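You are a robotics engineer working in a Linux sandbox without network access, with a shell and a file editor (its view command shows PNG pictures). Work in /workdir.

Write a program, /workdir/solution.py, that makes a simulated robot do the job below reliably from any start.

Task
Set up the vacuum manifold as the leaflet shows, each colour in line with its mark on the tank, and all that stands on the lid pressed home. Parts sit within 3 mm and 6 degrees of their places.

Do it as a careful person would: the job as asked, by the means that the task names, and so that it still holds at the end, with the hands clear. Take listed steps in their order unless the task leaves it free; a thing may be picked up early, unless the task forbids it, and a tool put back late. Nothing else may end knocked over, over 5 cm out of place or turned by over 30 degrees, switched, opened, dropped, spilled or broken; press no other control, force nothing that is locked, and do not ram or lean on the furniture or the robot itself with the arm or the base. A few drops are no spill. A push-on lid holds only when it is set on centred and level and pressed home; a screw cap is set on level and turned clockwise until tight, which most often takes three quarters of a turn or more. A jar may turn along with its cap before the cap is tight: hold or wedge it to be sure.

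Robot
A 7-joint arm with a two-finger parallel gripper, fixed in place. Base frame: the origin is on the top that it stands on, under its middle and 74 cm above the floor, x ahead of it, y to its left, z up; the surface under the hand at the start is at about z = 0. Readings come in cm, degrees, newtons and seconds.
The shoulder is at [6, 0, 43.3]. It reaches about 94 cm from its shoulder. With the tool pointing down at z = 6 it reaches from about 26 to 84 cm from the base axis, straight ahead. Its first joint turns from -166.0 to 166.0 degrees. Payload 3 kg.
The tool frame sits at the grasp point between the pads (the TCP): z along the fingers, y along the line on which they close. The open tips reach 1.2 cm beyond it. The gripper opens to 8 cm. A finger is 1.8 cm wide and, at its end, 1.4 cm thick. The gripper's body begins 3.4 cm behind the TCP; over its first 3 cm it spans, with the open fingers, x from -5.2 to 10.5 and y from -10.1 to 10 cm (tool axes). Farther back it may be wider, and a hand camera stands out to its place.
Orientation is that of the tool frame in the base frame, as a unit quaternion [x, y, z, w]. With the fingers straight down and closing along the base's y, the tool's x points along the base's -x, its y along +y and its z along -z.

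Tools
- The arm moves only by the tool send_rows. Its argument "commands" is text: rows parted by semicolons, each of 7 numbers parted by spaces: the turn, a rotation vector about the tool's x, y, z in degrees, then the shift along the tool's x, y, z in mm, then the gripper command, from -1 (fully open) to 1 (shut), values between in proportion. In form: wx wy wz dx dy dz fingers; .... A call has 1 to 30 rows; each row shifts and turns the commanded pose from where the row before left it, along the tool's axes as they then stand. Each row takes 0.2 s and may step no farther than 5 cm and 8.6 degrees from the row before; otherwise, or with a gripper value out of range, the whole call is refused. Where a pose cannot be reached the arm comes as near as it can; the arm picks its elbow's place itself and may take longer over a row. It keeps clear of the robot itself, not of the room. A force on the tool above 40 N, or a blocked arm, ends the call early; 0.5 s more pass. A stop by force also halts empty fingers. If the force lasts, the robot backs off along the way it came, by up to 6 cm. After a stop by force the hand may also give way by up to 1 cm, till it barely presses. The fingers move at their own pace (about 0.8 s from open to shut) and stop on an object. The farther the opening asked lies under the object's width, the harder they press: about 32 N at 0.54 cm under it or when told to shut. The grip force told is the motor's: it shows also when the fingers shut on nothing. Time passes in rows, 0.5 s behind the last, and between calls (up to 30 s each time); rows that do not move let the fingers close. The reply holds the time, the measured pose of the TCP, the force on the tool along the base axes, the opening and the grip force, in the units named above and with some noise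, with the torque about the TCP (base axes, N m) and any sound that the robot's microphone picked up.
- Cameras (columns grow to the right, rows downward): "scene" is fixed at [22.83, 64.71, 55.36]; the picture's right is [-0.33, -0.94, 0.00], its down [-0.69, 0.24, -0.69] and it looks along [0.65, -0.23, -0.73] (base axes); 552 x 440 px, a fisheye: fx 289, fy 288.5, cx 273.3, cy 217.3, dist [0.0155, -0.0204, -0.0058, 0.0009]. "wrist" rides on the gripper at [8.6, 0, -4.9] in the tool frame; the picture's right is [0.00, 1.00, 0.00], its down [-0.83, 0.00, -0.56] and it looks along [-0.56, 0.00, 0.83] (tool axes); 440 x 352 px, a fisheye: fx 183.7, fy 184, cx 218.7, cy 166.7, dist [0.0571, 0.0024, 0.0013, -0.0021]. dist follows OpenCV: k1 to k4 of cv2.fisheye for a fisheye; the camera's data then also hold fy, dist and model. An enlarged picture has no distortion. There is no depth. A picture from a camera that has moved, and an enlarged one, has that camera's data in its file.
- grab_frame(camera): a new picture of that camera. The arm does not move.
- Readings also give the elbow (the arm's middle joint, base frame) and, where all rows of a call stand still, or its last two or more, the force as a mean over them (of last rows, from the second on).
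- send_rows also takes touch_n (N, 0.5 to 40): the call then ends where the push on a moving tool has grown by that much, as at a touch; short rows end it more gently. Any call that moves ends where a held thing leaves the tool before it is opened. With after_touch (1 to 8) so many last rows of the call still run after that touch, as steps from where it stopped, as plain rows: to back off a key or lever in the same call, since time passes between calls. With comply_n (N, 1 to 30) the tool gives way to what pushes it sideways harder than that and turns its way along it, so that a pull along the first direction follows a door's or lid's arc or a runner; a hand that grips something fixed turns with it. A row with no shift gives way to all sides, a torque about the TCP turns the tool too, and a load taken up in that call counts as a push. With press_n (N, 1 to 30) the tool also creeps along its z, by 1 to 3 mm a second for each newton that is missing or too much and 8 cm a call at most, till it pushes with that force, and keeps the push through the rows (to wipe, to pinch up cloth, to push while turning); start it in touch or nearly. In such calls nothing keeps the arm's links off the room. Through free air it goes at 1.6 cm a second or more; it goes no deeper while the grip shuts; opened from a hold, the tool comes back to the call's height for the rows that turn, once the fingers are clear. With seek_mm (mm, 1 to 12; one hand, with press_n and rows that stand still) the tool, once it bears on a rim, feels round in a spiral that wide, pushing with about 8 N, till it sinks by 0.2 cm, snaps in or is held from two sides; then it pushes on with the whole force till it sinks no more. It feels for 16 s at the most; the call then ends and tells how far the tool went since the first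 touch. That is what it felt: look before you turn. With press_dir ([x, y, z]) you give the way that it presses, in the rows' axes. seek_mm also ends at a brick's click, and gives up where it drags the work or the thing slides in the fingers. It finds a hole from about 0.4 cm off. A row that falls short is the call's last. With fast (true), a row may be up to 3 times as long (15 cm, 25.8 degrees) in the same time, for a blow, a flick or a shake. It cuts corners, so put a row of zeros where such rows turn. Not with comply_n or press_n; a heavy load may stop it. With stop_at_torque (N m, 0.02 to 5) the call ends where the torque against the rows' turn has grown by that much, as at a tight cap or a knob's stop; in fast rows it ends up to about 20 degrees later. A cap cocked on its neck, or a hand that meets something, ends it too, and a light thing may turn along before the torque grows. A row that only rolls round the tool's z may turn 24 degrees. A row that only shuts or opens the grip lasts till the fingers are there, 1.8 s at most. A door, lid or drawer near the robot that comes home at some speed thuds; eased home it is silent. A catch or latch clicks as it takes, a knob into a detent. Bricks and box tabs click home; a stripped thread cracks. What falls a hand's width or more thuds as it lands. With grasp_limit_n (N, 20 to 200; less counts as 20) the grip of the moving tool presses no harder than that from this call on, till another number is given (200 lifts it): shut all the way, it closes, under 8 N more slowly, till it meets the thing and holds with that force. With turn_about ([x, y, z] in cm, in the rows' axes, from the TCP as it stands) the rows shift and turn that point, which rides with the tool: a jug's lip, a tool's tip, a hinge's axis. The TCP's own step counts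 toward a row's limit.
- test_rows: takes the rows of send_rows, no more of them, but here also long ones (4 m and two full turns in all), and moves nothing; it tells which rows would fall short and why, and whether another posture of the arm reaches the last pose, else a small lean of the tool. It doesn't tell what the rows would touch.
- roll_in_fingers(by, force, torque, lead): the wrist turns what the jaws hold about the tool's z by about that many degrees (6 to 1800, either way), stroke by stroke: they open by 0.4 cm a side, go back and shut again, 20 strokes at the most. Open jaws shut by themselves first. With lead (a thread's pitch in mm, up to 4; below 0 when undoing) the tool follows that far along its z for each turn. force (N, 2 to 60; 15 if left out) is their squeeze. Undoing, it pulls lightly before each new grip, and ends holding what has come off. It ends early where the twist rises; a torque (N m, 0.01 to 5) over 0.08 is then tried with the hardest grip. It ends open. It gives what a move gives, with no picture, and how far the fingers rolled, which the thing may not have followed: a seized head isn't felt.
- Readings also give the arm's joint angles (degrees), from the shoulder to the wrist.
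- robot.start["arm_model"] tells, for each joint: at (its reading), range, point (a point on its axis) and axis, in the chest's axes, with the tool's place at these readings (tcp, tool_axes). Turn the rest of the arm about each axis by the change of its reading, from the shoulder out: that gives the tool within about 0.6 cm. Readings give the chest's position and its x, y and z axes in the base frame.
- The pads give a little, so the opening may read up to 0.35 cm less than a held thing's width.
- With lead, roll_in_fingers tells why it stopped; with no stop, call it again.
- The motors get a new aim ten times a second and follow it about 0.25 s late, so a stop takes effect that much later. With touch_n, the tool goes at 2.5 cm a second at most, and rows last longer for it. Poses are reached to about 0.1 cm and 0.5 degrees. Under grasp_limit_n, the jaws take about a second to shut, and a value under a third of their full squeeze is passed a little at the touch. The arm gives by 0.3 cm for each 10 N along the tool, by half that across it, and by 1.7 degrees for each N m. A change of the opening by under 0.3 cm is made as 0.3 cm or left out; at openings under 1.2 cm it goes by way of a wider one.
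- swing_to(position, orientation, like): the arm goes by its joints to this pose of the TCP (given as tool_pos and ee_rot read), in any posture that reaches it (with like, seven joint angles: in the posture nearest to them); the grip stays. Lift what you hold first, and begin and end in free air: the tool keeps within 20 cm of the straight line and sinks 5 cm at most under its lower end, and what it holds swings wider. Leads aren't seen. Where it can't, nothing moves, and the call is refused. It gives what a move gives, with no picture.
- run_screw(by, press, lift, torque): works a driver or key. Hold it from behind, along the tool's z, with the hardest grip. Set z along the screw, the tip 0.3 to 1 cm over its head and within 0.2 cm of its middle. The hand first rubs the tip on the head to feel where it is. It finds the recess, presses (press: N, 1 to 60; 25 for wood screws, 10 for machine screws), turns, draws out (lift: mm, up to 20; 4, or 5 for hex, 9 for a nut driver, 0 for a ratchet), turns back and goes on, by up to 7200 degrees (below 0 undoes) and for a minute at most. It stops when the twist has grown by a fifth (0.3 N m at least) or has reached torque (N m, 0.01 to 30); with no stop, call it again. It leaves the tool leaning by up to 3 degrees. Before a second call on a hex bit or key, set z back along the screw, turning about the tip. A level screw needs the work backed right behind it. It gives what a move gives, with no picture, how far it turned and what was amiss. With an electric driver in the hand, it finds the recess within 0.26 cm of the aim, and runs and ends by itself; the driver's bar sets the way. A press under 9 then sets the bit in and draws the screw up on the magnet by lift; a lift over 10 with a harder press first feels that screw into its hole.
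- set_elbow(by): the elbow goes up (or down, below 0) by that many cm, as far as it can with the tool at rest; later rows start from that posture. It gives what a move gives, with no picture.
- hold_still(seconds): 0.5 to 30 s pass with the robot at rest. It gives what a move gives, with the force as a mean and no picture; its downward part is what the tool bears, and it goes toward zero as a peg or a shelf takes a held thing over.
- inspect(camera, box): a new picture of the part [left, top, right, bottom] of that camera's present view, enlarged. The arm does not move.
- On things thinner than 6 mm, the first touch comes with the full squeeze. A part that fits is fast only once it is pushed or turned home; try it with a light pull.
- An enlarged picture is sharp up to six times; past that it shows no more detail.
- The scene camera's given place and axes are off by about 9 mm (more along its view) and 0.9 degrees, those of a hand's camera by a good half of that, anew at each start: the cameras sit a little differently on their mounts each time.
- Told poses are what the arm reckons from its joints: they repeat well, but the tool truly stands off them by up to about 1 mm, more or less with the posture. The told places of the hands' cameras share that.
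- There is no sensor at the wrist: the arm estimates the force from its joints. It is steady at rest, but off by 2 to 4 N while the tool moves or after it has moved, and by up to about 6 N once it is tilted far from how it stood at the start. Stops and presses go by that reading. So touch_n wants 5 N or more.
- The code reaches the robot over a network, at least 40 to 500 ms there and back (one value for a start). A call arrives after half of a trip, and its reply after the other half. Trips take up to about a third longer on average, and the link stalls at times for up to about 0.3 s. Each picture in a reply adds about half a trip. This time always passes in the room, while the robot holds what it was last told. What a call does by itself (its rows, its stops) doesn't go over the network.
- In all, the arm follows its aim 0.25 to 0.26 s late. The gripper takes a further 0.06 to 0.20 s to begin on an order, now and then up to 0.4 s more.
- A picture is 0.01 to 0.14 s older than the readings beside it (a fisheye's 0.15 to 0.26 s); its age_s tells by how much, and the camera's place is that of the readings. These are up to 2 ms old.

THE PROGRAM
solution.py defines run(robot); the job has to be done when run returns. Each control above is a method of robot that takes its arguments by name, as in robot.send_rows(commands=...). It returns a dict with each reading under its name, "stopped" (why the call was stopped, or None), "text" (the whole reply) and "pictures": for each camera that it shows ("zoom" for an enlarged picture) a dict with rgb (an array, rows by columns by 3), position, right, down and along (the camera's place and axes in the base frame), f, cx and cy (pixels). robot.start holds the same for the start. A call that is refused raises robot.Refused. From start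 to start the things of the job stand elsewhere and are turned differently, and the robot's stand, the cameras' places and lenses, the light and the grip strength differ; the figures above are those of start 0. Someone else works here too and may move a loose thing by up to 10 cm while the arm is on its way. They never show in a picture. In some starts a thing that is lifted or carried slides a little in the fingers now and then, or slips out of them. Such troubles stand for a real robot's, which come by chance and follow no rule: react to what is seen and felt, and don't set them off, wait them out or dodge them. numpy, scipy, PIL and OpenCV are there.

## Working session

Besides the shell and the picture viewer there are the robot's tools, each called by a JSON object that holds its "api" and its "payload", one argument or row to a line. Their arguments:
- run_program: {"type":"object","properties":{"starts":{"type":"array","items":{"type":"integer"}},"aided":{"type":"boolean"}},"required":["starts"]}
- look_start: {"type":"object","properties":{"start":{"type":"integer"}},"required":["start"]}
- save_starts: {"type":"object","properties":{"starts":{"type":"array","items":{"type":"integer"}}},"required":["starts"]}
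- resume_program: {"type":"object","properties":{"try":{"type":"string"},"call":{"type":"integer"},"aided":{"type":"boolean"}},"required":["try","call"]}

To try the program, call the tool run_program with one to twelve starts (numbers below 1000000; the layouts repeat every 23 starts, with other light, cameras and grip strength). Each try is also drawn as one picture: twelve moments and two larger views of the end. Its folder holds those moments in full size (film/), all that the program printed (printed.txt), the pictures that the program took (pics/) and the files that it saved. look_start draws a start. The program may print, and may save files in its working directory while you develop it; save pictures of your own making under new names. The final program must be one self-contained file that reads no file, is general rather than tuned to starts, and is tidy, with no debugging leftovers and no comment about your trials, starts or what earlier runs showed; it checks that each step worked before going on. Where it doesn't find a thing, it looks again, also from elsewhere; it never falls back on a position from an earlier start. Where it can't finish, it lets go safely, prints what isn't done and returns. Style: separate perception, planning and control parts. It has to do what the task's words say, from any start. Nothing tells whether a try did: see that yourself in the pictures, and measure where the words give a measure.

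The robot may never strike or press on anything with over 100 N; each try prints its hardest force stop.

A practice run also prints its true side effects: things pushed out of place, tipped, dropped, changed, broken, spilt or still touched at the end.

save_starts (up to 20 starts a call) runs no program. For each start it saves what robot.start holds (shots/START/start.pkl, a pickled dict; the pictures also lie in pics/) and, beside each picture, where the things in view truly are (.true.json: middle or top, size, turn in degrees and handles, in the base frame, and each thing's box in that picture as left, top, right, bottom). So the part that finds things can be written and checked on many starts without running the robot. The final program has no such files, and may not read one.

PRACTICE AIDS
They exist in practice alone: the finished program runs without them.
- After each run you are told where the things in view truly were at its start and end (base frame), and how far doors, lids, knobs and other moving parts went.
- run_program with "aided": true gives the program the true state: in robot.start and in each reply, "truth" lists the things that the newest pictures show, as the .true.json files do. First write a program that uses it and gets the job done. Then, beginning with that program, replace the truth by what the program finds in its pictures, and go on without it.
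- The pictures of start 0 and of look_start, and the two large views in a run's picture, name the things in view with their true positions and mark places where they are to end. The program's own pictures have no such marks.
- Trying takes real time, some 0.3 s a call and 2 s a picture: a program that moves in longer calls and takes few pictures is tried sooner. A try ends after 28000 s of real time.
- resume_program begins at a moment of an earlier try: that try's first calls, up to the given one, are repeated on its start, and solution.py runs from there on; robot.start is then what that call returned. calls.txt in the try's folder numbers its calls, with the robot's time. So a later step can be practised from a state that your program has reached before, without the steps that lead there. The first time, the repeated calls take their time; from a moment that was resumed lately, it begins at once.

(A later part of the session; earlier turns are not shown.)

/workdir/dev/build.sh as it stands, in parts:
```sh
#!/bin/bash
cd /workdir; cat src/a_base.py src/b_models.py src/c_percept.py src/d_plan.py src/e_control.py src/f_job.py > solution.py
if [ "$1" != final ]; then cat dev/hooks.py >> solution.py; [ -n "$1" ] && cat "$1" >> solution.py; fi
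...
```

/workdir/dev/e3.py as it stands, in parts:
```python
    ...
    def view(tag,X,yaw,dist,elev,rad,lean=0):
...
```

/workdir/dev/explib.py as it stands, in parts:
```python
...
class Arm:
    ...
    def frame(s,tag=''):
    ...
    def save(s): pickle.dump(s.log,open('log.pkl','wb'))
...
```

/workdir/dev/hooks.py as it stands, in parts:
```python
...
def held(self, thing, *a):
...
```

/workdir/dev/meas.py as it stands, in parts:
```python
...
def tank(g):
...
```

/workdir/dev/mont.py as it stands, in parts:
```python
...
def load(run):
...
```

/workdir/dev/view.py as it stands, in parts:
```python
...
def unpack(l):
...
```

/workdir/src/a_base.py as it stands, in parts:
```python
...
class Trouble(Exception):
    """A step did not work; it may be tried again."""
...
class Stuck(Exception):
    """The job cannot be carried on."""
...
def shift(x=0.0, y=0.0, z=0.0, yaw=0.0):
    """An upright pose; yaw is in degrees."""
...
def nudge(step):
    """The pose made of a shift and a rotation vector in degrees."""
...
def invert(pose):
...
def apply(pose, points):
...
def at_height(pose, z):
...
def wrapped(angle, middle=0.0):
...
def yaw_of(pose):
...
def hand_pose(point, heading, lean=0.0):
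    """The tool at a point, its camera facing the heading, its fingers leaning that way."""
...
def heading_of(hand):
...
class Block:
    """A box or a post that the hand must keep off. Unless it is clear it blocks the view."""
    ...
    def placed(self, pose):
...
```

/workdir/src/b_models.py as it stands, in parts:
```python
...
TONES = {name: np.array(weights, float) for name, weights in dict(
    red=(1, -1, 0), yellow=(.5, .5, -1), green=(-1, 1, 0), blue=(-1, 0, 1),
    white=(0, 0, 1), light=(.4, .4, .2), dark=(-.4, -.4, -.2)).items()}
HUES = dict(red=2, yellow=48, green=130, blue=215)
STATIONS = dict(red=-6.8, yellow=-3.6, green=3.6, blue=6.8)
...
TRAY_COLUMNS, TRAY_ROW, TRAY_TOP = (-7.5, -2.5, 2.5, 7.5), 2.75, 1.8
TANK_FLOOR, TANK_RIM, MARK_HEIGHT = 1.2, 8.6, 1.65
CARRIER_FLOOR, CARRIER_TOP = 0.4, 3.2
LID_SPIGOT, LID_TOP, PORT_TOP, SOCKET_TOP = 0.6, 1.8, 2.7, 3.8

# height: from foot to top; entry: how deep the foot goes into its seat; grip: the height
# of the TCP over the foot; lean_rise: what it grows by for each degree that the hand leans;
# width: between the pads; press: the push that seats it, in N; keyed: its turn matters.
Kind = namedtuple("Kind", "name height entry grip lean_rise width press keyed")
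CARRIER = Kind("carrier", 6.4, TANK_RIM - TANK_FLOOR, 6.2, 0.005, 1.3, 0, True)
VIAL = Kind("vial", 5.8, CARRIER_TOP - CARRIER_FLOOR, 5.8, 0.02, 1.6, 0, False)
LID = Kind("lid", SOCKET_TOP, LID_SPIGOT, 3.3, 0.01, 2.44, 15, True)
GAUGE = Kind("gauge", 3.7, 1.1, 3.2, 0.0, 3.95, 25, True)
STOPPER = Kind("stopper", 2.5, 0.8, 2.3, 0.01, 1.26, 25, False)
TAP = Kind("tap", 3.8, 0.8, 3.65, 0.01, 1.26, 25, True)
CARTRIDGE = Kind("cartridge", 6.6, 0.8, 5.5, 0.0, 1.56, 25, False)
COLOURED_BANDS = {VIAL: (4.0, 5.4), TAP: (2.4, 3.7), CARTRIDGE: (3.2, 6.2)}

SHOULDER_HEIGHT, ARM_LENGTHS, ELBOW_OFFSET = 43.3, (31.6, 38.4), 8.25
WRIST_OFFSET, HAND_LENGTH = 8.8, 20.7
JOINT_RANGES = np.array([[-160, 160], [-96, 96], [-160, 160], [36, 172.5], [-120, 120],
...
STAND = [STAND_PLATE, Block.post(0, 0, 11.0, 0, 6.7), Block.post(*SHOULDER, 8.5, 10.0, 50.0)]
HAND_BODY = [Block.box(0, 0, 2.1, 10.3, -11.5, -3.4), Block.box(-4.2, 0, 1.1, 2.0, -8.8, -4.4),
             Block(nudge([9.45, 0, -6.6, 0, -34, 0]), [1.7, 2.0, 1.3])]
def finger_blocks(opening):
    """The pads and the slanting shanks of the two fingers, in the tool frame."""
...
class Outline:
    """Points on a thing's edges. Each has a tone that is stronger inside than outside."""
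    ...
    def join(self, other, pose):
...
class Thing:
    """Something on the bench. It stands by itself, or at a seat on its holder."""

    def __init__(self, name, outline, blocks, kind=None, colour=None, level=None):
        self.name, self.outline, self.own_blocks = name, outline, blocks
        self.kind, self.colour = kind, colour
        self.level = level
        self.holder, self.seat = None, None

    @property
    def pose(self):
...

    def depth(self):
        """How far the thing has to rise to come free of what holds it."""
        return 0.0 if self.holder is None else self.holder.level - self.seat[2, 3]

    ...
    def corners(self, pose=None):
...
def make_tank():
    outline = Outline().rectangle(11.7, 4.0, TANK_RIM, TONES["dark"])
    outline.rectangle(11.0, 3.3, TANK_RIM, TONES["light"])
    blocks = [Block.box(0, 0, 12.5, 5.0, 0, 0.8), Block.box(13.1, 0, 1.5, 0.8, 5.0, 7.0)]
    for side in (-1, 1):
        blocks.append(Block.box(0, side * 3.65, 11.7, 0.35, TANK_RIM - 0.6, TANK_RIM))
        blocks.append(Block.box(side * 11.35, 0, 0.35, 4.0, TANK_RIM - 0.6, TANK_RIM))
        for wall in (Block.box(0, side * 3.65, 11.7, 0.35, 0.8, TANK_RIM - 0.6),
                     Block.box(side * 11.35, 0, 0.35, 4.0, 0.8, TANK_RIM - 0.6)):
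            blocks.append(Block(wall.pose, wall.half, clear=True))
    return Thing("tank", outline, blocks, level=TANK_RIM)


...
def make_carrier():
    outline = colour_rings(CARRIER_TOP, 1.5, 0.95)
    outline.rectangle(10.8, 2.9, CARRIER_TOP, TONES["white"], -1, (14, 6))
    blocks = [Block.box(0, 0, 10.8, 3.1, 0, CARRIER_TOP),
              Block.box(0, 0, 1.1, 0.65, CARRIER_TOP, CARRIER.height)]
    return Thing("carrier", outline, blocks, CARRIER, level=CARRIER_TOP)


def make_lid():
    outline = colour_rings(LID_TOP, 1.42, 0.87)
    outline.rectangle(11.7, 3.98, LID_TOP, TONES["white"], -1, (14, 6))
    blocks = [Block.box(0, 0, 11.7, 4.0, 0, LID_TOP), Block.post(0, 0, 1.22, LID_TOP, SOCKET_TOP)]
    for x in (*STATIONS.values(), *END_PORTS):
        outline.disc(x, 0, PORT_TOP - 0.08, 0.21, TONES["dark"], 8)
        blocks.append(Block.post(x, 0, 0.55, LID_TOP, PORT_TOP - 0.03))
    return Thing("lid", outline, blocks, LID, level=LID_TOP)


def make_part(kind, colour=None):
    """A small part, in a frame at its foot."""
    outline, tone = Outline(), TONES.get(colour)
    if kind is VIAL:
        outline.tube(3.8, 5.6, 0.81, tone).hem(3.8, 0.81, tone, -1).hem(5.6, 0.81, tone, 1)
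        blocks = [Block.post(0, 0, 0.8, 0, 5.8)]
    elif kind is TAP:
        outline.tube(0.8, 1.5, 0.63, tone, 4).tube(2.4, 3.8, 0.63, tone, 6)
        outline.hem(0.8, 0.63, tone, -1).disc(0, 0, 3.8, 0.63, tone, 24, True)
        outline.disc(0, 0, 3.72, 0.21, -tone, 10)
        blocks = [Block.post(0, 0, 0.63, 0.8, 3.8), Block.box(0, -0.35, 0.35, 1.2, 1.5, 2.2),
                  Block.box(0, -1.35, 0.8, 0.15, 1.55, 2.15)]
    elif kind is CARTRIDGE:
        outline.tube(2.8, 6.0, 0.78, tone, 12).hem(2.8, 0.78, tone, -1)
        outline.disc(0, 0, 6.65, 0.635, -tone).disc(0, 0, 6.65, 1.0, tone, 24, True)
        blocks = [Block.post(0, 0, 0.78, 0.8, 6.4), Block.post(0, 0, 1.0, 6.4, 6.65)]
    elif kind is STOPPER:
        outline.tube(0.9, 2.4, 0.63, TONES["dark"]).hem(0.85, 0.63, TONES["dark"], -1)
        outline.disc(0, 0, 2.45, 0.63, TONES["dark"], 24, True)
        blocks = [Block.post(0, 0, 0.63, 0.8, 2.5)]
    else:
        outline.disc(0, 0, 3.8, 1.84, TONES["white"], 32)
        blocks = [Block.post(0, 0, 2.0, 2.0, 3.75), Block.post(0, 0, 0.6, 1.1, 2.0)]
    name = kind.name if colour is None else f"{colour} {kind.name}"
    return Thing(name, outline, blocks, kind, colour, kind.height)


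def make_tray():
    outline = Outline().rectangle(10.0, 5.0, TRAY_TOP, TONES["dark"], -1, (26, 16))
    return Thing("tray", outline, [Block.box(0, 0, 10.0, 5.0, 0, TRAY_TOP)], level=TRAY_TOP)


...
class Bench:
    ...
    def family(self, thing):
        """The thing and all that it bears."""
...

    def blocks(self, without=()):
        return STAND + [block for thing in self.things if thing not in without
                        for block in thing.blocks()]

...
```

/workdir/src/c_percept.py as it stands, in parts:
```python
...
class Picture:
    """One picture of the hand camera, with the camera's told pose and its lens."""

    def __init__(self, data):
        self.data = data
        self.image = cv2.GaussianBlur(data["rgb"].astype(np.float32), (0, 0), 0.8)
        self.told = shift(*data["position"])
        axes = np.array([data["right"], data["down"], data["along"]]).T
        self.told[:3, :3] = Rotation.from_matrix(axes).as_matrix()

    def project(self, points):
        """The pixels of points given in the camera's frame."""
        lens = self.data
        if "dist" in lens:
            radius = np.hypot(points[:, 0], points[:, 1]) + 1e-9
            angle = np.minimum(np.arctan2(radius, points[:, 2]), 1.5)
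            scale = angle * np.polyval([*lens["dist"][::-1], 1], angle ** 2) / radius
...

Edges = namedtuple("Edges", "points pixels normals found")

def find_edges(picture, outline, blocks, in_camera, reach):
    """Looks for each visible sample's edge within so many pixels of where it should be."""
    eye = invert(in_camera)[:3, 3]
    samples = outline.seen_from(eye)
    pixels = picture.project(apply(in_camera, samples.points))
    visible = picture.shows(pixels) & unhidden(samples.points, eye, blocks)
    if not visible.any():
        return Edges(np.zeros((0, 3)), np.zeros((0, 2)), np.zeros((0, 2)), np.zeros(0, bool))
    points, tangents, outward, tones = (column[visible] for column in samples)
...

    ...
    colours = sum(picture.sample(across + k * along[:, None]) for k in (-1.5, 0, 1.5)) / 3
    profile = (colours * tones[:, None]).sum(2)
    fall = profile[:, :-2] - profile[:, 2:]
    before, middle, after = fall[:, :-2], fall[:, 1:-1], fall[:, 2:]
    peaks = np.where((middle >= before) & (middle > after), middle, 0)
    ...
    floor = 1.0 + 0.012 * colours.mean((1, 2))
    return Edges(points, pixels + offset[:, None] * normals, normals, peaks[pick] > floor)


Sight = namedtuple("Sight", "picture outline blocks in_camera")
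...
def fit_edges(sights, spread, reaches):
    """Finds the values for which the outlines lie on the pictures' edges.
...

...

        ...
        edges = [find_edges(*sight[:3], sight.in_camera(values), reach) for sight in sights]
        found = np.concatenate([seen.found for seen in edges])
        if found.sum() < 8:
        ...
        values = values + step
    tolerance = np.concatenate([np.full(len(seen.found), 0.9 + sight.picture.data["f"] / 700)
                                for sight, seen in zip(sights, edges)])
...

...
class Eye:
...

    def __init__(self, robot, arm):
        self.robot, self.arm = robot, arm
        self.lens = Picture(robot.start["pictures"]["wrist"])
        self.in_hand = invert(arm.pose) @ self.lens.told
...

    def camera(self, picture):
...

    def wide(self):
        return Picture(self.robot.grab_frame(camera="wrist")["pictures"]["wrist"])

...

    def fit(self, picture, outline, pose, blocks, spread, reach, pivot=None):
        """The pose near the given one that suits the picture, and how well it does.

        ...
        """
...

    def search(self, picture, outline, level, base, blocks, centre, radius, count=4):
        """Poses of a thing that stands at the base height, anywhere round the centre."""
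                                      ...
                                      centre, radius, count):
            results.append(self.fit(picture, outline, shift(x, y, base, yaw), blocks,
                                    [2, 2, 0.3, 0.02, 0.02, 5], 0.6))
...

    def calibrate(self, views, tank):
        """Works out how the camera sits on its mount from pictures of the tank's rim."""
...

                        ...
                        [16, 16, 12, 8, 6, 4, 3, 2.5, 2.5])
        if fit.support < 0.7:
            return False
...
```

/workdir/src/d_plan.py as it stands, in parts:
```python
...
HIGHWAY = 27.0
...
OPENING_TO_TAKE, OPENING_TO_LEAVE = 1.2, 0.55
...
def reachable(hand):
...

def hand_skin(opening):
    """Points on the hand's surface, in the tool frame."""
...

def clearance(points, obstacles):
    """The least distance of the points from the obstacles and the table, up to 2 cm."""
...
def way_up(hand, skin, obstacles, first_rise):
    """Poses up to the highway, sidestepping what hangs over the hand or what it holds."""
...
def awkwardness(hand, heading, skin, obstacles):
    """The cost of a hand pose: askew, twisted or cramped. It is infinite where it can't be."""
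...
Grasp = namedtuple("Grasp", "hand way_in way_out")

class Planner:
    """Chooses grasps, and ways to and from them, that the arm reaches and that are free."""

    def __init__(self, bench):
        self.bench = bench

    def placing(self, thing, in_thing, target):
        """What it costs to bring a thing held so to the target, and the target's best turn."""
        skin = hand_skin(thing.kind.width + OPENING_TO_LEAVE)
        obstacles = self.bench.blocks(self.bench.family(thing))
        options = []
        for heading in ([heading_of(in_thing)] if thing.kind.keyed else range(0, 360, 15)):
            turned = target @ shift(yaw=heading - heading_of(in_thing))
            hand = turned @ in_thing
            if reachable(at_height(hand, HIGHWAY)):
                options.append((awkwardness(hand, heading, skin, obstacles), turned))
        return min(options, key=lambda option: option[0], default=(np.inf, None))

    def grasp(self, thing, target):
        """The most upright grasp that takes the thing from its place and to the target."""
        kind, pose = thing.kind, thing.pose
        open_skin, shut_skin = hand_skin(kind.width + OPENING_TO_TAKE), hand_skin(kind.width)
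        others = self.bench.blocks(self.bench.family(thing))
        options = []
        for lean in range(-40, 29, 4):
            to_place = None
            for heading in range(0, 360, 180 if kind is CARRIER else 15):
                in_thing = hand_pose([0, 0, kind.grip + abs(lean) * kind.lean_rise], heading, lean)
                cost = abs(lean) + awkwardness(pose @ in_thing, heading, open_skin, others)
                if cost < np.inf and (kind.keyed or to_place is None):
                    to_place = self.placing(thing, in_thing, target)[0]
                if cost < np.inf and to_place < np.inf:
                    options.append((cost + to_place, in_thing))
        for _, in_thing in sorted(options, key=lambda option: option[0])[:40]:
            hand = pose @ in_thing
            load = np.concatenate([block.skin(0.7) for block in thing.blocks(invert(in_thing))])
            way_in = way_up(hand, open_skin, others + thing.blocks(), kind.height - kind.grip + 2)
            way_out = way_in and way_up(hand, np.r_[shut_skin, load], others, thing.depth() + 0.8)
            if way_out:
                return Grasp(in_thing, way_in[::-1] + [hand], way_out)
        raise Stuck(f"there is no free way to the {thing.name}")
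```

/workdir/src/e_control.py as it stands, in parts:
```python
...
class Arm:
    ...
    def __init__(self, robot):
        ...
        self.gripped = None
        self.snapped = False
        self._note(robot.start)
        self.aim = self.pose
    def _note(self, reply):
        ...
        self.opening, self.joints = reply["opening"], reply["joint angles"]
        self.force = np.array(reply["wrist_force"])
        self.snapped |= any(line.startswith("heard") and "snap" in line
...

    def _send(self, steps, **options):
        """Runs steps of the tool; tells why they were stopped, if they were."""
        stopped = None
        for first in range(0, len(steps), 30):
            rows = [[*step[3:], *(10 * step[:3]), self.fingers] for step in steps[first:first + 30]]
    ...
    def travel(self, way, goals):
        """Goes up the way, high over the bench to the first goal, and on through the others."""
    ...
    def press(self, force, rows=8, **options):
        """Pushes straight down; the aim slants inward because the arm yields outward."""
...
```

View /workdir/v/a.png

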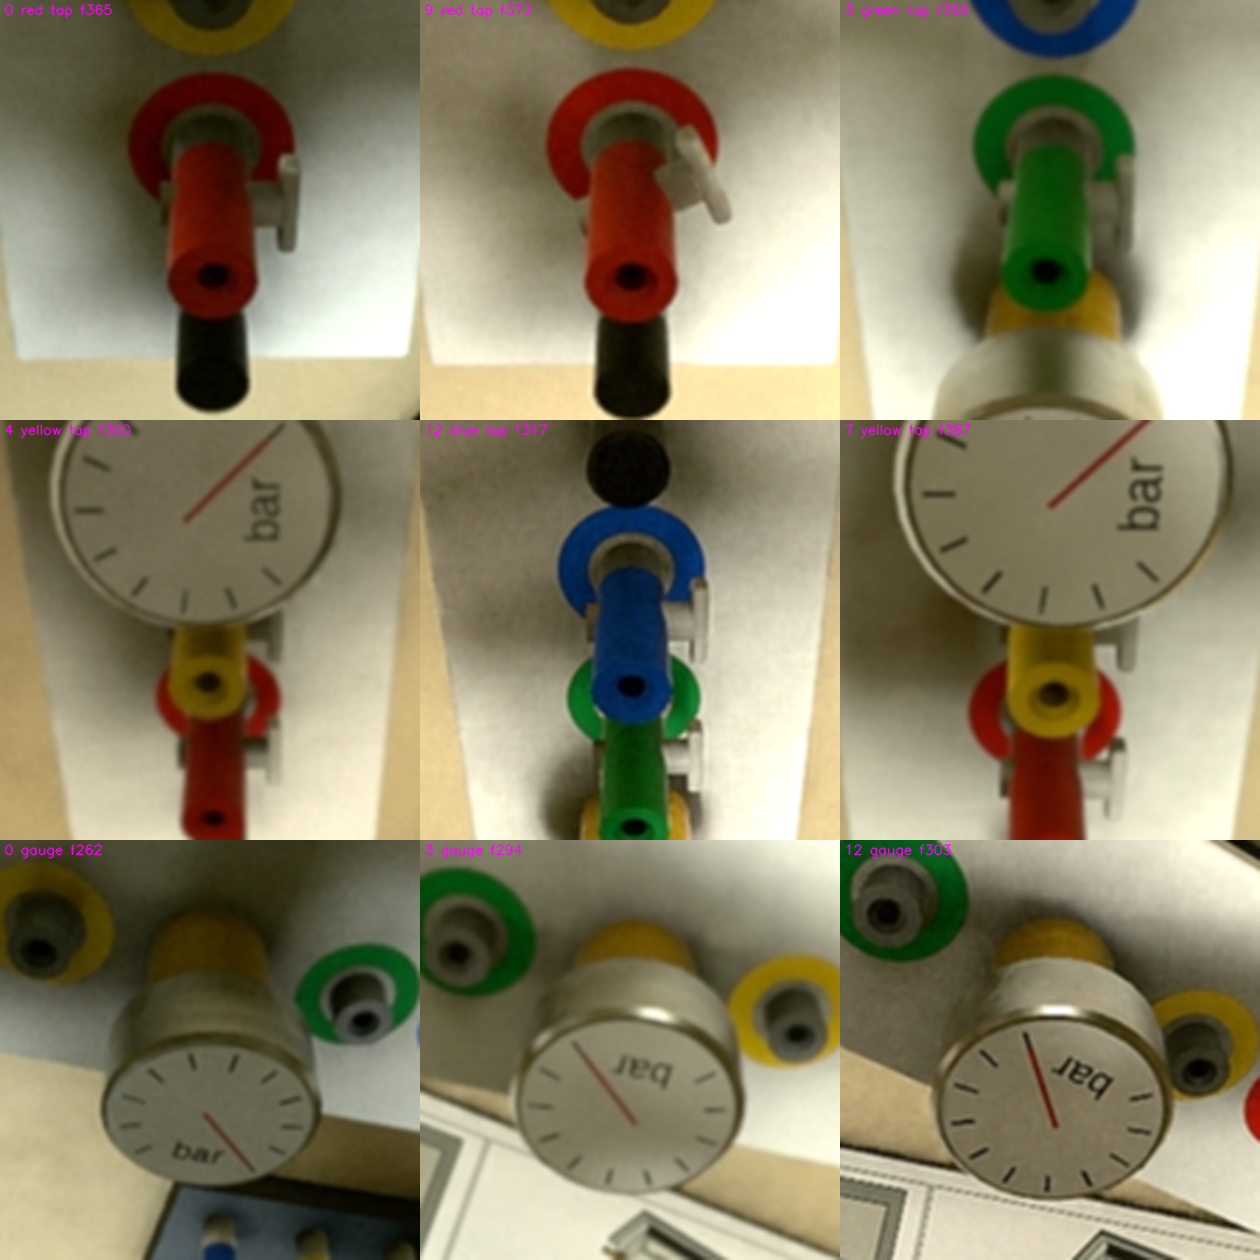

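```bash
cd /workdir; export OMP_NUM_THREADS=1 OPENBLAS_NUM_THREADS=1; python3 - <<'EOF'
import re
p='src/c_percept.py'; s=open(p).read()
s=s.replace('''    """One picture of the hand camera, with the camera's told pose and its lens."""

    def __init__(self, data):
        self.data = data
''','''    """One picture of the hand camera, with the camera's told pose and its lens.

    The riders are the blocks of the hand, and of what it held, when it was taken.
    """

    def __init__(self, data, riders=()):
        self.data, self.riders = data, list(riders)
''')
old=s[s.index('    def fit(self, picture, outline'):s.index('    def search(self, picture')]
new='''    def fit(self, pictures, outline, pose, blocks, spread, reach, pivot=None):
        """The pose near the given one that suits the pictures, and how well it does.

        The spread is given along and about the axes of the pivot, the reach in cm.
        """
        def sight(picture):
            to_camera = invert(self.camera(picture)) @ pivot
            hiding = [block.placed(invert(pose)) for block in blocks + picture.riders]
            return Sight(picture, outline, hiding, lambda values: to_camera @ nudge(values) @ rest)

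        pivot = pose if pivot is None else pivot
        rest = invert(pivot) @ pose
        distance = np.linalg.norm((self.camera(pictures[-1]) - pivot)[:3, 3])
        first = max(3.0, reach * pictures[-1].data["f"] / distance)
        reaches = [first, *np.geomspace(first, 2.5, 2 + int(np.log2(first / 2.5) * 1.5)), 2.5]
        fit = fit_edges([sight(picture) for picture in pictures], spread, reaches)
        return pivot @ nudge(fit.values) @ rest, fit

'''
s=s.replace(old,new).replace("results.append(self.fit(picture, outline","results.append(self.fit([picture], outline")
open(p,'w').write(s)
EOF
cat > dev/an4.py <<'EOF'
import sys; A=sys.argv[1:]; sys.argv=sys.argv[:1]
exec(open('/workdir/dev/view.py').read().split("if __name__")[0])
def ortho(P):
    P=P.copy(); P[:3,:3]=Rotation.from_matrix(P[:3,:3]).as_matrix(); return P
def TT(l):
    T=l['truth']; return T['things'] if isinstance(T,dict) else T
CEN=dict(gauge=(0,0,1.85),stopper=(0,0,1.25),tap=(0,-.3,1.9),cartridge=(0,0,3.3))
rows=[]
for s in eval(A[0]):
    L=load('010_start%d'%s); items=[]
    for i,l in enumerate(L):
        if 'locate_held' in l['tag'] and l['name'].split()[-1] in CEN and 'locate lid' in L[i-1]['tag'] and 'locate lid' in L[i-2]['tag']:
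            if abs(np.linalg.det(L[i-2]['pose0'][:3,:3])-1)<0.01 and L[i-1]['sup']>0.45: items.append(i)
    yaw=np.median([wrapped(yaw_of(L[i-2]['pose']),yaw_of(L[items[0]-2]['pose'])) for i in items])
    # true lid position from the seated parts
    est=[]
    for l in L[items[-1]-2:items[-1]+1]:
      for t in TT(l):
        n=t['name'].split()
        if n[-1]=='tap' and abs(t['centre'][2]-11.7)<.15: est.append(np.array(t['centre'][:2])-apply(shift(yaw=yaw),[STATIONS[n[0]],0,0])[:2]-apply(shift(yaw=t['yaw']),[0,-.3,0])[:2])
        if n[-1] in('lid','gauge') and t['centre'][2]>9: est.append(np.array(t['centre'][:2]))
    lid=shift(*np.mean(est,0),8.0,yaw); ns=0
    for i in items:
        h=L[i]; kind=h['name'].split()[-1]; hi,lo=L[i-2],L[i-1]
        me=apply(ortho(h['pose0']),CEN[kind])
        x=apply(invert(lid),me)[0]; x=min([0,-10,10,*STATIONS.values()],key=lambda q:abs(q-x))
        mouth=[x,0,dict(gauge=3.8,cartridge=5.7).get(kind,2.7)]
        c=[t for t in TT(h) if kind in t['name'] and np.linalg.norm(me-t['centre'])<0.8]
        he=(np.array(c[0]['centre'])-me) if c else np.zeros(3)
        if kind=='tap' and c: he=he-(apply(shift(yaw=c[0]['yaw']),[0,-.3,0])-apply(shift(yaw=yaw_of(h['pose0'])),[0,-.3,0]))
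        def pic(l):
            p,o,bl,e=unpack(l); bl=[Block(ortho(b.pose),b.half,b.rounding,b.clear) for b in bl]; return p,o,bl,e
        p1,o,b1,e=pic(hi); p2,o2,b2,_=pic(lo)
        P0=at_height(ortho(lo['pose0']),8.0)
        M=P0@invert(ortho(hi['pose0'])); 
        # blocks near the lid follow it, the others stay
        def follow(bl,P): 
            M=P0@invert(ortho(P)); return [b.placed(M) if apply(invert(lid),b.pose[:3,3])[2]<mouth[2]+1.0 else b for b in bl]
        p1.riders=follow(b1,hi['pose0']); p2.riders=follow(b2,lo['pose0'])
        f=lambda ps,sz,P=P0: e.fit(ps,o2,P,[],[1,1,sz,.01,.01,3],0.25)[0]
        H=f([p1],.08)
        V=[f([p2],.08),f([p2],.02),f([p2],.002),H,f([p1],.002),f([p1,p2],.08),f([p1,p2],.02),f([p2],.005,H)]
        R=h['hand'][:3,:3]
        rows.append(np.r_[s,x,len(kind),bool(c),np.concatenate([(apply(lid,mouth)-apply(P,mouth)-he)@R for P in V])])
np.save('/tmp/an4_%s.npy'%A[1],np.array(rows))
EOF
(python3 dev/an4.py "[0,1,2,3,4,7]" a & python3 dev/an4.py "[9,10,11,12,6]" b; wait) ; python3 - <<'EOF'
import numpy as np
np.set_printoptions(precision=3,suppress=True,linewidth=200)
R=np.r_[np.load('/tmp/an4_a.npy'),np.load('/tmp/an4_b.npy')]; print(len(R))
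names='close.08 close.02 close0 high high0 joint joint.02 closeHz'.split()
for sel,nm in ((R[:,3]>0,'with truth'),(R[:,1]==10,'stopper2'),(R[:,1]==-10,'stopper1'),(R[:,2]==3,'tap'),(R[:,2]==9,'cart')):
    print(nm,sel.sum())
    for k,n in enumerate(names):
        E=R[sel,4+3*k:7+3*k]; print('  %-9s'%n,'mean',E.mean(0),'sd',E.std(0),'rms %.3f max %.3f'%(np.sqrt((E[:,:2]**2).sum(1).mean()),np.hypot(E[:,0],E[:,1]).max()))
EOF
```

```text
121
with truth 101
  close.08  mean [ 0.014  0.012 -0.041] sd [0.109 0.1   0.078] rms 0.149 max 0.362
  close.02  mean [ 0.019  0.012 -0.037] sd [0.105 0.1   0.065] rms 0.147 max 0.361
  close0    mean [ 0.021  0.012 -0.035] sd [0.104 0.1   0.063] rms 0.146 max 0.361
  high      mean [ 0.027 -0.003 -0.066] sd [0.101 0.103 0.069] rms 0.146 max 0.376
  high0     mean [ 0.02  -0.003 -0.035] sd [0.102 0.103 0.063] rms 0.146 max 0.377
  joint     mean [ 0.023  0.001 -0.054] sd [0.103 0.101 0.076] rms 0.146 max 0.369
  joint.02  mean [ 0.021  0.001 -0.042] sd [0.102 0.101 0.065] rms 0.145 max 0.372
  closeHz   mean [ 0.027  0.013 -0.065] sd [0.104 0.099 0.069] rms 0.147 max 0.361
stopper2 11
  close.08  mean [0.029 0.042 0.05 ] sd [0.108 0.128 0.051] rms 0.175 max 0.341
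  close.02  mean [0.086 0.043 0.003] sd [0.079 0.126 0.022] rms 0.177 max 0.360
  close0    mean [ 0.098  0.043 -0.006] sd [0.077 0.125 0.021] rms 0.182 max 0.367
  high      mean [ 0.138  0.021 -0.017] sd [0.089 0.135 0.022] rms 0.214 max 0.383
  high0     mean [ 0.132  0.021 -0.007] sd [0.092 0.135 0.021] rms 0.211 max 0.383
  joint     mean [0.114 0.019 0.017] sd [0.106 0.135 0.05 ] rms 0.207 max 0.368
  joint.02  mean [ 0.125  0.021 -0.001] sd [0.092 0.134 0.021] rms 0.206 max 0.376
  closeHz   mean [ 0.107  0.044 -0.016] sd [0.072 0.126 0.022] rms 0.186 max 0.367
stopper1 11
  close.08  mean [0.162 0.073 0.024] sd [0.083 0.134 0.042] rms 0.238 max 0.353
  close.02  mean [0.16  0.074 0.03 ] sd [0.082 0.134 0.049] rms 0.236 max 0.352
  close0    mean [0.16  0.074 0.033] sd [0.081 0.134 0.053] rms 0.236 max 0.352
  high      mean [ 0.159  0.068 -0.002] sd [0.08  0.131 0.054] rms 0.231 max 0.355
  high0     mean [0.153 0.065 0.033] sd [0.08  0.133 0.053] rms 0.227 max 0.354
  joint     mean [0.16  0.062 0.019] sd [0.081 0.135 0.042] rms 0.233 max 0.356
  joint.02  mean [0.158 0.063 0.029] sd [0.081 0.134 0.05 ] rms 0.231 max 0.355
  closeHz   mean [ 0.17   0.071 -0.002] sd [0.082 0.136 0.053] rms 0.243 max 0.354
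tap 44
  close.08  mean [-0.005  0.007 -0.03 ] sd [0.123 0.103 0.08 ] rms 0.161 max 0.362
  close.02  mean [ 0.006  0.007 -0.036] sd [0.117 0.103 0.059] rms 0.157 max 0.361
  close0    mean [ 0.01   0.007 -0.036] sd [0.115 0.104 0.053] rms 0.156 max 0.361
  high      mean [ 0.015 -0.009 -0.055] sd [0.11  0.104 0.065] rms 0.152 max 0.376
  high0     mean [ 0.011 -0.009 -0.036] sd [0.11  0.104 0.053] rms 0.152 max 0.377
  joint     mean [ 0.009 -0.005 -0.042] sd [0.113 0.103 0.074] rms 0.153 max 0.369
  joint.02  mean [ 0.011 -0.005 -0.041] sd [0.111 0.103 0.059] rms 0.152 max 0.372
  closeHz   mean [ 0.01   0.007 -0.055] sd [0.116 0.103 0.065] rms 0.155 max 0.361
cart 44
  close.08  mean [ 0.001 -0.002 -0.067] sd [0.063 0.078 0.07 ] rms 0.100 max 0.283
  close.02  mean [-0.    -0.001 -0.053] sd [0.065 0.078 0.064] rms 0.102 max 0.288
  close0    mean [-0.    -0.001 -0.048] sd [0.066 0.078 0.064] rms 0.102 max 0.288
  high      mean [ 0.008 -0.017 -0.09 ] sd [0.066 0.085 0.065] rms 0.109 max 0.288
  high0     mean [-0.002 -0.017 -0.048] sd [0.068 0.086 0.063] rms 0.111 max 0.287
  joint     mean [ 0.006 -0.012 -0.083] sd [0.065 0.082 0.069] rms 0.105 max 0.285
  joint.02  mean [-0.    -0.012 -0.058] sd [0.066 0.082 0.063] rms 0.106 max 0.286
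  closeHz   mean [ 0.011 -0.001 -0.09 ] sd [0.063 0.077 0.066] rms 0.100 max 0.283
```

```bash
cd /workdir; export OMP_NUM_THREADS=1 OPENBLAS_NUM_THREADS=1; python3 - <<'EOF'
s=open('dev/an4.py').read()
s=s.replace("        h=L[i]; kind=h['name'].split()[-1]; hi,lo=L[i-2],L[i-1]\n","""        h=L[i]; kind=h['name'].split()[-1]; hi,lo=L[i-2],L[i-1]
        yaw=yaw_of(hi['pose']); est=[]
        for t in TT(hi):
            n=t['name'].split(); q=np.array(t['centre'])
            if np.linalg.norm(q[:2]-lid[:2,3])>11 or abs(apply(invert(lid),q)[1])>1: continue
            if n[-1]=='tap' and abs(q[2]-11.7)<.15: est.append(q[:2]-apply(shift(yaw=yaw),[STATIONS[n[0]],0,0])[:2]-apply(shift(yaw=t['yaw']),[0,-.3,0])[:2])
            if n[-1] in('lid','gauge') and 9<q[2]<13: est.append(q[:2])
            if n[-1]=='stopper' and abs(q[2]-11.1)<.15: est.append(q[:2]-apply(shift(yaw=yaw),[10*np.sign(apply(invert(lid),q)[0]),0,0])[:2])
        lid=shift(*np.mean(est,0),8.0,yaw)
""")
open('dev/an4.py','w').write(s)
EOF
(python3 dev/an4.py "[0,1,2,3,4,7]" a & python3 dev/an4.py "[9,10,11,12,6]" b; wait) ; cat > dev/an4b.py <<'EOF'
import numpy as np
np.set_printoptions(precision=3,suppress=True,linewidth=200)
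R=np.r_[np.load('/tmp/an4_a.npy'),np.load('/tmp/an4_b.npy')]; print(len(R))
names='close.08 close.02 close0 high high0 joint joint.02 closeHz'.split()
for sel,nm in ((R[:,3]>0,'with truth'),(R[:,1]==10,'stopper2'),(R[:,1]==-10,'stopper1'),(R[:,2]==3,'tap')):
    print(nm,sel.sum())
    for k,n in enumerate(names):
        if n in('close0','high0'): continue
        E=R[sel,4+3*k:7+3*k]; print('  %-9s'%n,'mean',E.mean(0),'sd',E.std(0),'rms %.3f max %.3f'%(np.sqrt((E[:,:2]**2).sum(1).mean()),np.hypot(E[:,0],E[:,1]).max()))
EOF
python3 dev/an4b.py
```

```text
121
with truth 101
  close.08  mean [-0.032 -0.009 -0.041] sd [0.069 0.057 0.078] rms 0.095 max 0.272
  close.02  mean [-0.027 -0.009 -0.037] sd [0.059 0.057 0.065] rms 0.087 max 0.204
  high      mean [-0.019 -0.024 -0.066] sd [0.055 0.057 0.069] rms 0.085 max 0.191
  joint     mean [-0.023 -0.021 -0.054] sd [0.058 0.056 0.075] rms 0.087 max 0.217
  joint.02  mean [-0.025 -0.021 -0.042] sd [0.054 0.056 0.065] rms 0.084 max 0.214
  closeHz   mean [-0.019 -0.009 -0.065] sd [0.059 0.057 0.069] rms 0.085 max 0.209
stopper2 11
  close.08  mean [-0.133  0.007  0.05 ] sd [0.104 0.069 0.052] rms 0.183 max 0.272
  close.02  mean [-0.076  0.008  0.003] sd [0.06  0.069 0.022] rms 0.119 max 0.195
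  high      mean [-0.024 -0.015 -0.017] sd [0.06  0.072 0.022] rms 0.098 max 0.185
  joint     mean [-0.048 -0.016  0.017] sd [0.087 0.073 0.05 ] rms 0.124 max 0.184
  joint.02  mean [-0.037 -0.014 -0.001] sd [0.063 0.072 0.021] rms 0.104 max 0.182
  closeHz   mean [-0.055  0.009 -0.017] sd [0.056 0.068 0.022] rms 0.104 max 0.190
stopper1 11
  close.08  mean [-0.052 -0.031  0.024] sd [0.048 0.077 0.042] rms 0.109 max 0.206
  close.02  mean [-0.054 -0.031  0.029] sd [0.046 0.076 0.049] rms 0.109 max 0.204
  high      mean [-0.055 -0.037 -0.003] sd [0.048 0.071 0.053] rms 0.108 max 0.191
  joint     mean [-0.054 -0.042  0.018] sd [0.047 0.077 0.042] rms 0.113 max 0.217
  joint.02  mean [-0.056 -0.042  0.028] sd [0.046 0.076 0.049] rms 0.113 max 0.214
  closeHz   mean [-0.045 -0.033 -0.003] sd [0.046 0.078 0.053] rms 0.107 max 0.209
tap 44
  close.08  mean [-0.052 -0.001 -0.03 ] sd [0.075 0.058 0.08 ] rms 0.108 max 0.222
  close.02  mean [-0.041 -0.001 -0.036] sd [0.063 0.058 0.059] rms 0.095 max 0.168
  high      mean [-0.032 -0.017 -0.056] sd [0.053 0.058 0.065] rms 0.087 max 0.183
  joint     mean [-0.038 -0.013 -0.042] sd [0.058 0.057 0.074] rms 0.091 max 0.187
  joint.02  mean [-0.036 -0.013 -0.041] sd [0.053 0.057 0.059] rms 0.087 max 0.171
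  closeHz   mean [-0.038 -0.001 -0.055] sd [0.062 0.058 0.065] rms 0.093 max 0.170
```

```bash
cd /workdir; cp -r src src_old; python3 - <<'EOF'
p='src/b_models.py'; s=open(p).read()
s=s.replace('''    white=(0, 0, 1), light=(.4, .4, .2), dark=(-.4, -.4, -.2)).items()}''','''    white=(0, 0, 1), light=(.4, .4, .2), dark=(-.4, -.4, -.2), any=(0, 0, 0)).items()}''')
old=s[s.index('# height: from foot to top'):s.index('COLOURED_BANDS')]
new='''# height: from foot to top; entry: how deep the foot goes into its seat; grip: the height
# of the TCP over the foot; lean_rise: what it grows by for each degree that the hand leans;
# width: between the pads; push: the force, in N, under which it slides in; slack: how far
# short of home it may then stand; snaps: it is a push fit; keyed: its turn matters.
Kind = namedtuple("Kind", "name height entry grip lean_rise width push slack snaps keyed")
CARRIER = Kind("carrier", 6.4, TANK_RIM - TANK_FLOOR, 6.2, 0.005, 1.3, 7, 0.45, False, True)
VIAL = Kind("vial", 5.8, CARRIER_TOP - CARRIER_FLOOR, 5.8, 0.02, 1.6, 7, 0.45, False, False)
LID = Kind("lid", SOCKET_TOP, LID_SPIGOT, 3.3, 0.01, 2.44, 7, 0.18, False, True)
GAUGE = Kind("gauge", 3.7, 1.1, 3.2, 0.0, 3.95, 7, 0.4, True, True)
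STOPPER = Kind("stopper", 2.5, 0.8, 2.3, 0.01, 1.26, 7, 0.3, True, False)
TAP = Kind("tap", 3.8, 0.8, 3.65, 0.01, 1.26, 7, 0.3, True, True)
CARTRIDGE = Kind("cartridge", 6.6, 0.8, 5.5, 0.0, 1.56, 14, 0.35, True, False)
'''
s=s.replace(old,new)
s=s.replace('''    def __init__(self, name, outline, blocks, kind=None, colour=None, level=None):
        self.name, self.outline, self.own_blocks = name, outline, blocks
        self.kind, self.colour = kind, colour
        self.level = level
        self.holder, self.seat = None, None
''','''    def __init__(self, name, outline, blocks, level, kind=None, colour=None):
        self.name, self.outline, self.own_blocks, self.level = name, outline, blocks, level
        self.kind, self.colour = kind, colour
        self.holder, self.seat = None, None
''')
s=s.replace('''    def depth(self):''','''    def landmark(self):
        """The large thing that shows best where this one stands: itself or what bears it."""
        large = self.kind in (None, CARRIER, LID)
        return self if large or self.holder is None else self.holder.landmark()

    def depth(self):''')
s=s.replace('Thing("tank", outline, blocks, level=TANK_RIM)','Thing("tank", outline, blocks, TANK_RIM)')
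s=s.replace('Thing("carrier", outline, blocks, CARRIER, level=CARRIER_TOP)','Thing("carrier", outline, blocks, CARRIER_TOP, CARRIER)')
s=s.replace('Thing("lid", outline, blocks, LID, level=LID_TOP)','Thing("lid", outline, blocks, LID_TOP, LID)')
s=s.replace('Thing(name, outline, blocks, kind, colour, kind.height)','Thing(name, outline, blocks, kind.height, kind, colour)')
s=s.replace('TRAY_TOP)], level=TRAY_TOP)','TRAY_TOP)], TRAY_TOP)')
s=s.replace('''def make_tray():''','''def lever_outline():
    """A tap's lever from above: the handle and the barrel that bears it."""
    tone, z = TONES["any"], 1.85
    outline = Outline().line([-0.75, -1.35, z], [0.75, -1.35, z], [0, -1, 0], tone, 12)
    for side in (-1, 1):
        outline.line([side * 0.35, -1.05, z], [side * 0.75, -1.05, z], [0, 1, 0], tone, 4)
        outline.line([side * 0.75, -1.35, z], [side * 0.75, -1.05, z], [side, 0, 0], tone, 3)
        outline.line([side * 0.35, -1.05, z], [side * 0.35, -0.7, z], [side, 0, 0], tone, 3)
    return outline


def needle_outline():
    """The red needle on the gauge's dial."""
    needle = Outline()
    for side in (-1, 1):
        needle.line([0.1, side * 0.05, 3.8], [1.3, side * 0.05, 3.8], [0, side, 0], TONES["red"], 12)
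    return Outline().join(needle, shift(yaw=-45))


POINTERS = {TAP: lever_outline(), GAUGE: needle_outline()}


def make_tray():''')
old=s[s.index('    def blocks(self, without=()):'):]
new='''    def held(self):
        return [thing for thing in self.things
                if thing.holder is not None and not isinstance(thing.holder, Thing)]

    def blocks(self, without=()):
        """The blocks of all that stands, the robot's own stand among it."""
        without = [*without, *self.held()]
        return STAND + [block for thing in self.things if thing not in without
                        for block in thing.blocks()]

    def outline(self, thing):
        """The edges of the thing and of all that sits on it without play, in its frame."""
        outline = Outline().join(thing.outline, np.eye(4))
        for other in self.things:
            if other.holder is thing and thing not in (self.tank, self.carrier):
                outline.join(self.outline(other), other.seat)
        return outline


'''
s=s.replace(old,new)
open(p,'w').write(s)

p='src/c_percept.py'; s=open(p).read()
s=s.replace('''Edges = namedtuple("Edges", "points pixels normals found")''','''# strength: the contrast of each edge, in units of the least that counts as an edge.
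Edges = namedtuple("Edges", "points pixels normals strength")''')
s=s.replace("np.zeros((0, 2)), np.zeros(0, bool))","np.zeros((0, 2)), np.zeros(0))")
s=s.replace('''    profile = (colours * tones[:, None]).sum(2)
    fall = profile[:, :-2] - profile[:, 2:]
''','''    change = colours[:, :-2] - colours[:, 2:]
    fall = np.where(tones.any(1, keepdims=True), (change * tones[:, None]).sum(2),
                    0.6 * np.linalg.norm(change, axis=2))
''')
s=s.replace("normals, peaks[pick] > floor)","normals, peaks[pick] / floor)")
s=s.replace("found = np.concatenate([seen.found for seen in edges])","found = np.concatenate([seen.strength > 1 for seen in edges])")
s=s.replace("np.full(len(seen.found), 0.9","np.full(len(seen.points), 0.9")
old=s[s.index('    def wide(self):'):s.index('    def fit(self, pictures')]
new='''    def _picture(self, reply, name):
        self.arm.listen(reply)
        hand = [block.placed(self.arm.pose)
                for block in HAND_BODY[:1] + finger_blocks(self.arm.opening)]
        return Picture(reply["pictures"][name],
                       hand + [block for thing in self.bench.held() for block in thing.blocks()])

    def wide(self):
        return self._picture(self.robot.grab_frame(camera="wrist"), "wrist")

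    def zoom(self, points):
        """An enlarged picture that takes in the points, as far as the lens allows."""
        camera = self.arm.pose @ self.in_hand @ self.mount
        pixels = self.lens.project(apply(invert(camera), points))
        centre = np.array([self.lens.data["cx"], self.lens.data["cy"]])
        pixels = np.clip(pixels, centre - [180, 140], centre + [180, 105])
        box = [int(side) for side in (*(pixels.min(0) - 8), *(pixels.max(0) + 9))]
        return self._picture(self.robot.inspect(camera="wrist", box=box), "zoom")

    def zoom_at(self, point, radius):
        return self.zoom(Block(shift(*point), [radius, radius, 1.0]).corners())

'''
s=s.replace(old,new)
s=s.replace('''    def __init__(self, robot, arm):
        self.robot, self.arm = robot, arm
''','''    def __init__(self, robot, arm, bench):
        self.robot, self.arm, self.bench = robot, arm, bench
''')
s=s.replace('''    def search(self, picture, outline''','''    def sweep(self, picture, outline, pose, blocks, turns):
        """The pose, turned about its own z by one of the angles, that shows the most edges."""
        def score(turned):
            hiding = [block.placed(invert(turned)) for block in blocks]
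            edges = find_edges(picture, outline, hiding, to_camera @ turned, 1.5)
            return (edges.strength / (edges.strength + 3)).sum() / (len(edges.points) + 8)

        to_camera = invert(self.camera(picture))
        return max((pose @ shift(yaw=turn) for turn in turns), key=score)

    def search(self, picture, outline''')
old=s[s.index('    def calibrate(self'):s.index('        if fit.support < 0.7:')]
new='''    def calibrate(self, pictures, tank):
        """Works out how the camera sits on its mount from pictures of the tank's rim."""
        def sight(picture):
            blocks = self.bench.blocks([tank]) + picture.riders
            return Sight(picture, tank.outline, [block.placed(invert(pose)) for block in blocks],
                         lambda values: invert(picture.told @ mount @ nudge(values[3:9]))
                         @ pose @ shift(values[0], values[1], 0, values[2]))

        pose, mount = at_height(tank.pose, 0), self.mount
        fit = fit_edges([sight(picture) for picture in pictures],
                        [1, 1, 2, .6, .6, .6, .8, .8, .8], [16, 16, 12, 8, 6, 4, 3, 2.5, 2.5])
'''
s=s.replace(old,new)
open(p,'w').write(s)

p='src/d_plan.py'; s=open(p).read()
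old=s[s.index('def hand_skin(opening)'):s.index('def clearance(')]
new='''def hand_skin(opening, load=()):
    """Points on the surface of the hand and of its load's blocks, in the tool frame."""
    return np.concatenate([block.skin(1.0) for block in HAND_BODY]
                          + [block.skin(0.4) for block in finger_blocks(opening)]
                          + [block.skin(0.7) for block in load])


'''
s=s.replace(old,new)
old=s[s.index('class Planner:'):]
new='''class Planner:
    """Chooses grasps, and ways to and from them, that the arm reaches and that are free."""

    def __init__(self, bench):
        self.bench = bench

    def way_out(self, hand, opening):
        """Poses from wherever the hand is up to the highway, with what it holds."""
        load = [block for thing in self.bench.held() for block in thing.blocks(thing.seat)]
        return (way_up(hand, hand_skin(opening, load), self.bench.blocks(), 1.0)
                or [at_height(hand, HIGHWAY)])

    def placing(self, thing, in_thing, target, keyed):
        """What it costs to bring a thing held so to the target, and the target's best turn."""
        skin = hand_skin(thing.kind.width + OPENING_TO_LEAVE)
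        obstacles = self.bench.blocks(self.bench.family(thing))
        options = []
        for heading in ([heading_of(in_thing)] if keyed else range(0, 360, 15)):
            turned = target @ shift(yaw=heading - heading_of(in_thing))
            hand = turned @ in_thing
            if reachable(at_height(hand, HIGHWAY)):
                options.append((awkwardness(hand, heading, skin, obstacles), turned))
        return min(options, key=lambda option: option[0], default=(np.inf, None))

    @staticmethod
    def keyings(kind):
        """A thing that can be turned on its seat may, if need be, be set down askew."""
        return (True, False) if kind in POINTERS else (kind.keyed,)

    def place(self, thing, target):
        """The target, turned so that the hand can bring the thing that it holds to it."""
        for keyed in self.keyings(thing.kind):
            cost, turned = self.placing(thing, invert(thing.seat), target, keyed)
            if cost < np.inf:
                return turned
        raise Stuck(f"the {thing.name} cannot be brought to its place")

    def holds(self, thing, target, keyed):
        """The tool's poses in the thing's frame that suit its place and the target, best first."""
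        kind, skin = thing.kind, hand_skin(thing.kind.width + OPENING_TO_TAKE)
        others = self.bench.blocks(self.bench.family(thing))
        options = []
        for lean in range(-40, 29, 4):
            to_place = None
            for heading in range(0, 360, 180 if kind is CARRIER else 15):
                in_thing = hand_pose([0, 0, kind.grip + abs(lean) * kind.lean_rise], heading, lean)
                cost = abs(lean) + awkwardness(thing.pose @ in_thing, heading, skin, others)
                if cost < np.inf and (keyed or to_place is None):
                    to_place = self.placing(thing, in_thing, target, keyed)[0]
                if cost < np.inf and to_place < np.inf:
                    options.append((cost + to_place, in_thing))
        return [in_thing for _, in_thing in sorted(options, key=lambda option: option[0])]

    def grasp(self, thing, target):
        """The most upright grasp that takes the thing from its place and to the target."""
        kind, others = thing.kind, self.bench.blocks(self.bench.family(thing))
        for keyed in self.keyings(kind):
            for in_thing in self.holds(thing, target, keyed)[:40]:
                hand = thing.pose @ in_thing
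                way_in = way_up(hand, hand_skin(kind.width + OPENING_TO_TAKE),
                                others + thing.blocks(), kind.height - kind.grip + 2)
                way_out = way_in and way_up(
                    hand, hand_skin(kind.width, thing.blocks(invert(in_thing))), others,
                    thing.depth() + 0.8)
                if way_out:
                    return Grasp(in_thing, way_in[::-1] + [hand], way_out)
        raise Stuck(f"there is no free way to the {thing.name}")

    def upright(self, thing, height, opening, turn=0.0):
        """The hand on a seated thing's axis, in its frame, with room to turn by an angle."""
        def cost(heading):
            return sum(awkwardness(thing.pose @ hand_pose([0, 0, height], end), end + askew,
                                   skin, others) for end in (heading, heading + turn))

        skin, askew = hand_skin(opening), yaw_of(thing.seat)
        others = self.bench.blocks(self.bench.family(thing))
        heading = min(np.arange(0, 360, 15) - turn / 2 - askew, key=cost)
        if cost(heading) == np.inf:
            raise Stuck(f"the hand has no room over the {thing.name}")
        return hand_pose([0, 0, height], heading)


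def overhead(point, hand):
    """A pose on the highway, turned about as the hand is, with the camera over a point."""
    for turn in sorted(range(-180, 180, 20), key=abs):
        pose = hand_pose([*point[:2], HIGHWAY], heading_of(hand) + turn) @ shift(x=-CAMERA_OFFSET)
        if reachable(pose):
            return pose
    raise Trouble("the camera cannot be brought over the place")


'''
s=s.replace(old,new)
open(p,'w').write(s)
p='src/b_models.py'; s=open(p).read()
s=s.replace("WRIST_OFFSET, HAND_LENGTH = 8.8, 20.7","WRIST_OFFSET, HAND_LENGTH, CAMERA_OFFSET = 8.8, 20.7, 8.6")
open(p,'w').write(s)

p='src/e_control.py'; s=open(p).read()
s=s.replace("        self.snapped = False\n","        self.snaps = 0\n")
old=s[s.index("        self.force = np.array"):s.index("    def _send(")]
new='''        self.listen(reply)

    def listen(self, reply):
        """Counts the push fits that snap home, less those that pop out again."""
        for line in reply["text"].splitlines():
            if line.startswith("heard"):
                self.snaps += line.count("snap") - line.count("pop")

'''
s=s.replace(old,new)
s+='''    def press_home(self, snaps):
        """Presses ever harder till so many snaps have been counted, then eases off."""
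        for force in (20, 26, 30):
            self.press(force, 6)
            if self.snaps >= snaps:
                break
        self.press(2, 5)


class Pilot:
    """Takes the hand from place to place by way of the highway."""

    def __init__(self, arm, planner):
        self.arm, self.planner = arm, planner

    def go_to(self, *goals):
        """Goes up from wherever the hand is, over to a high pose, and on through others."""
        low = self.arm.aim[2, 3] < HIGHWAY - 1
        self.arm.travel(self.planner.way_out(self.arm.aim, self.arm.opening) if low else [], goals)


'''
s=s.replace("**options)\n\n\n    def press_home","**options)\n\n    def press_home")
open(p,'w').write(s)
EOF
tail -c 1500 src/e_control.py | head -30
```

```text
        self.gripped = None
        self.fingers = float(np.clip(1 - opening / 4, -1, 1))

    def open_to(self, opening):
        self.set_fingers(opening)
        self._send([np.zeros(6)])

    def grip(self, width):
        """Shuts the fingers; True if they hold something of that width."""
        self.open_to(0)
        if -0.4 < self.opening - width < 0.25:
            self.gripped = self.opening
        return self.gripped is not None

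    def press(self, force, rows=8, **options):
        """Pushes straight down; the aim slants inward because the arm yields outward."""
        way = shift(yaw=to_polar(self.aim)[1])[:3, :3] @ [-0.22, 0, -1]
        self._send([np.zeros(6)] * rows, press_n=force,
                   press_dir=(way @ self.aim[:3, :3]).tolist(), **options)

    def press_home(self, snaps):
        """Presses ever harder till so many snaps have been counted, then eases off."""
        for force in (20, 26, 30):
            self.press(force, 6)
            if self.snaps >= snaps:
                break
        self.press(2, 5)


class Pilot:
```

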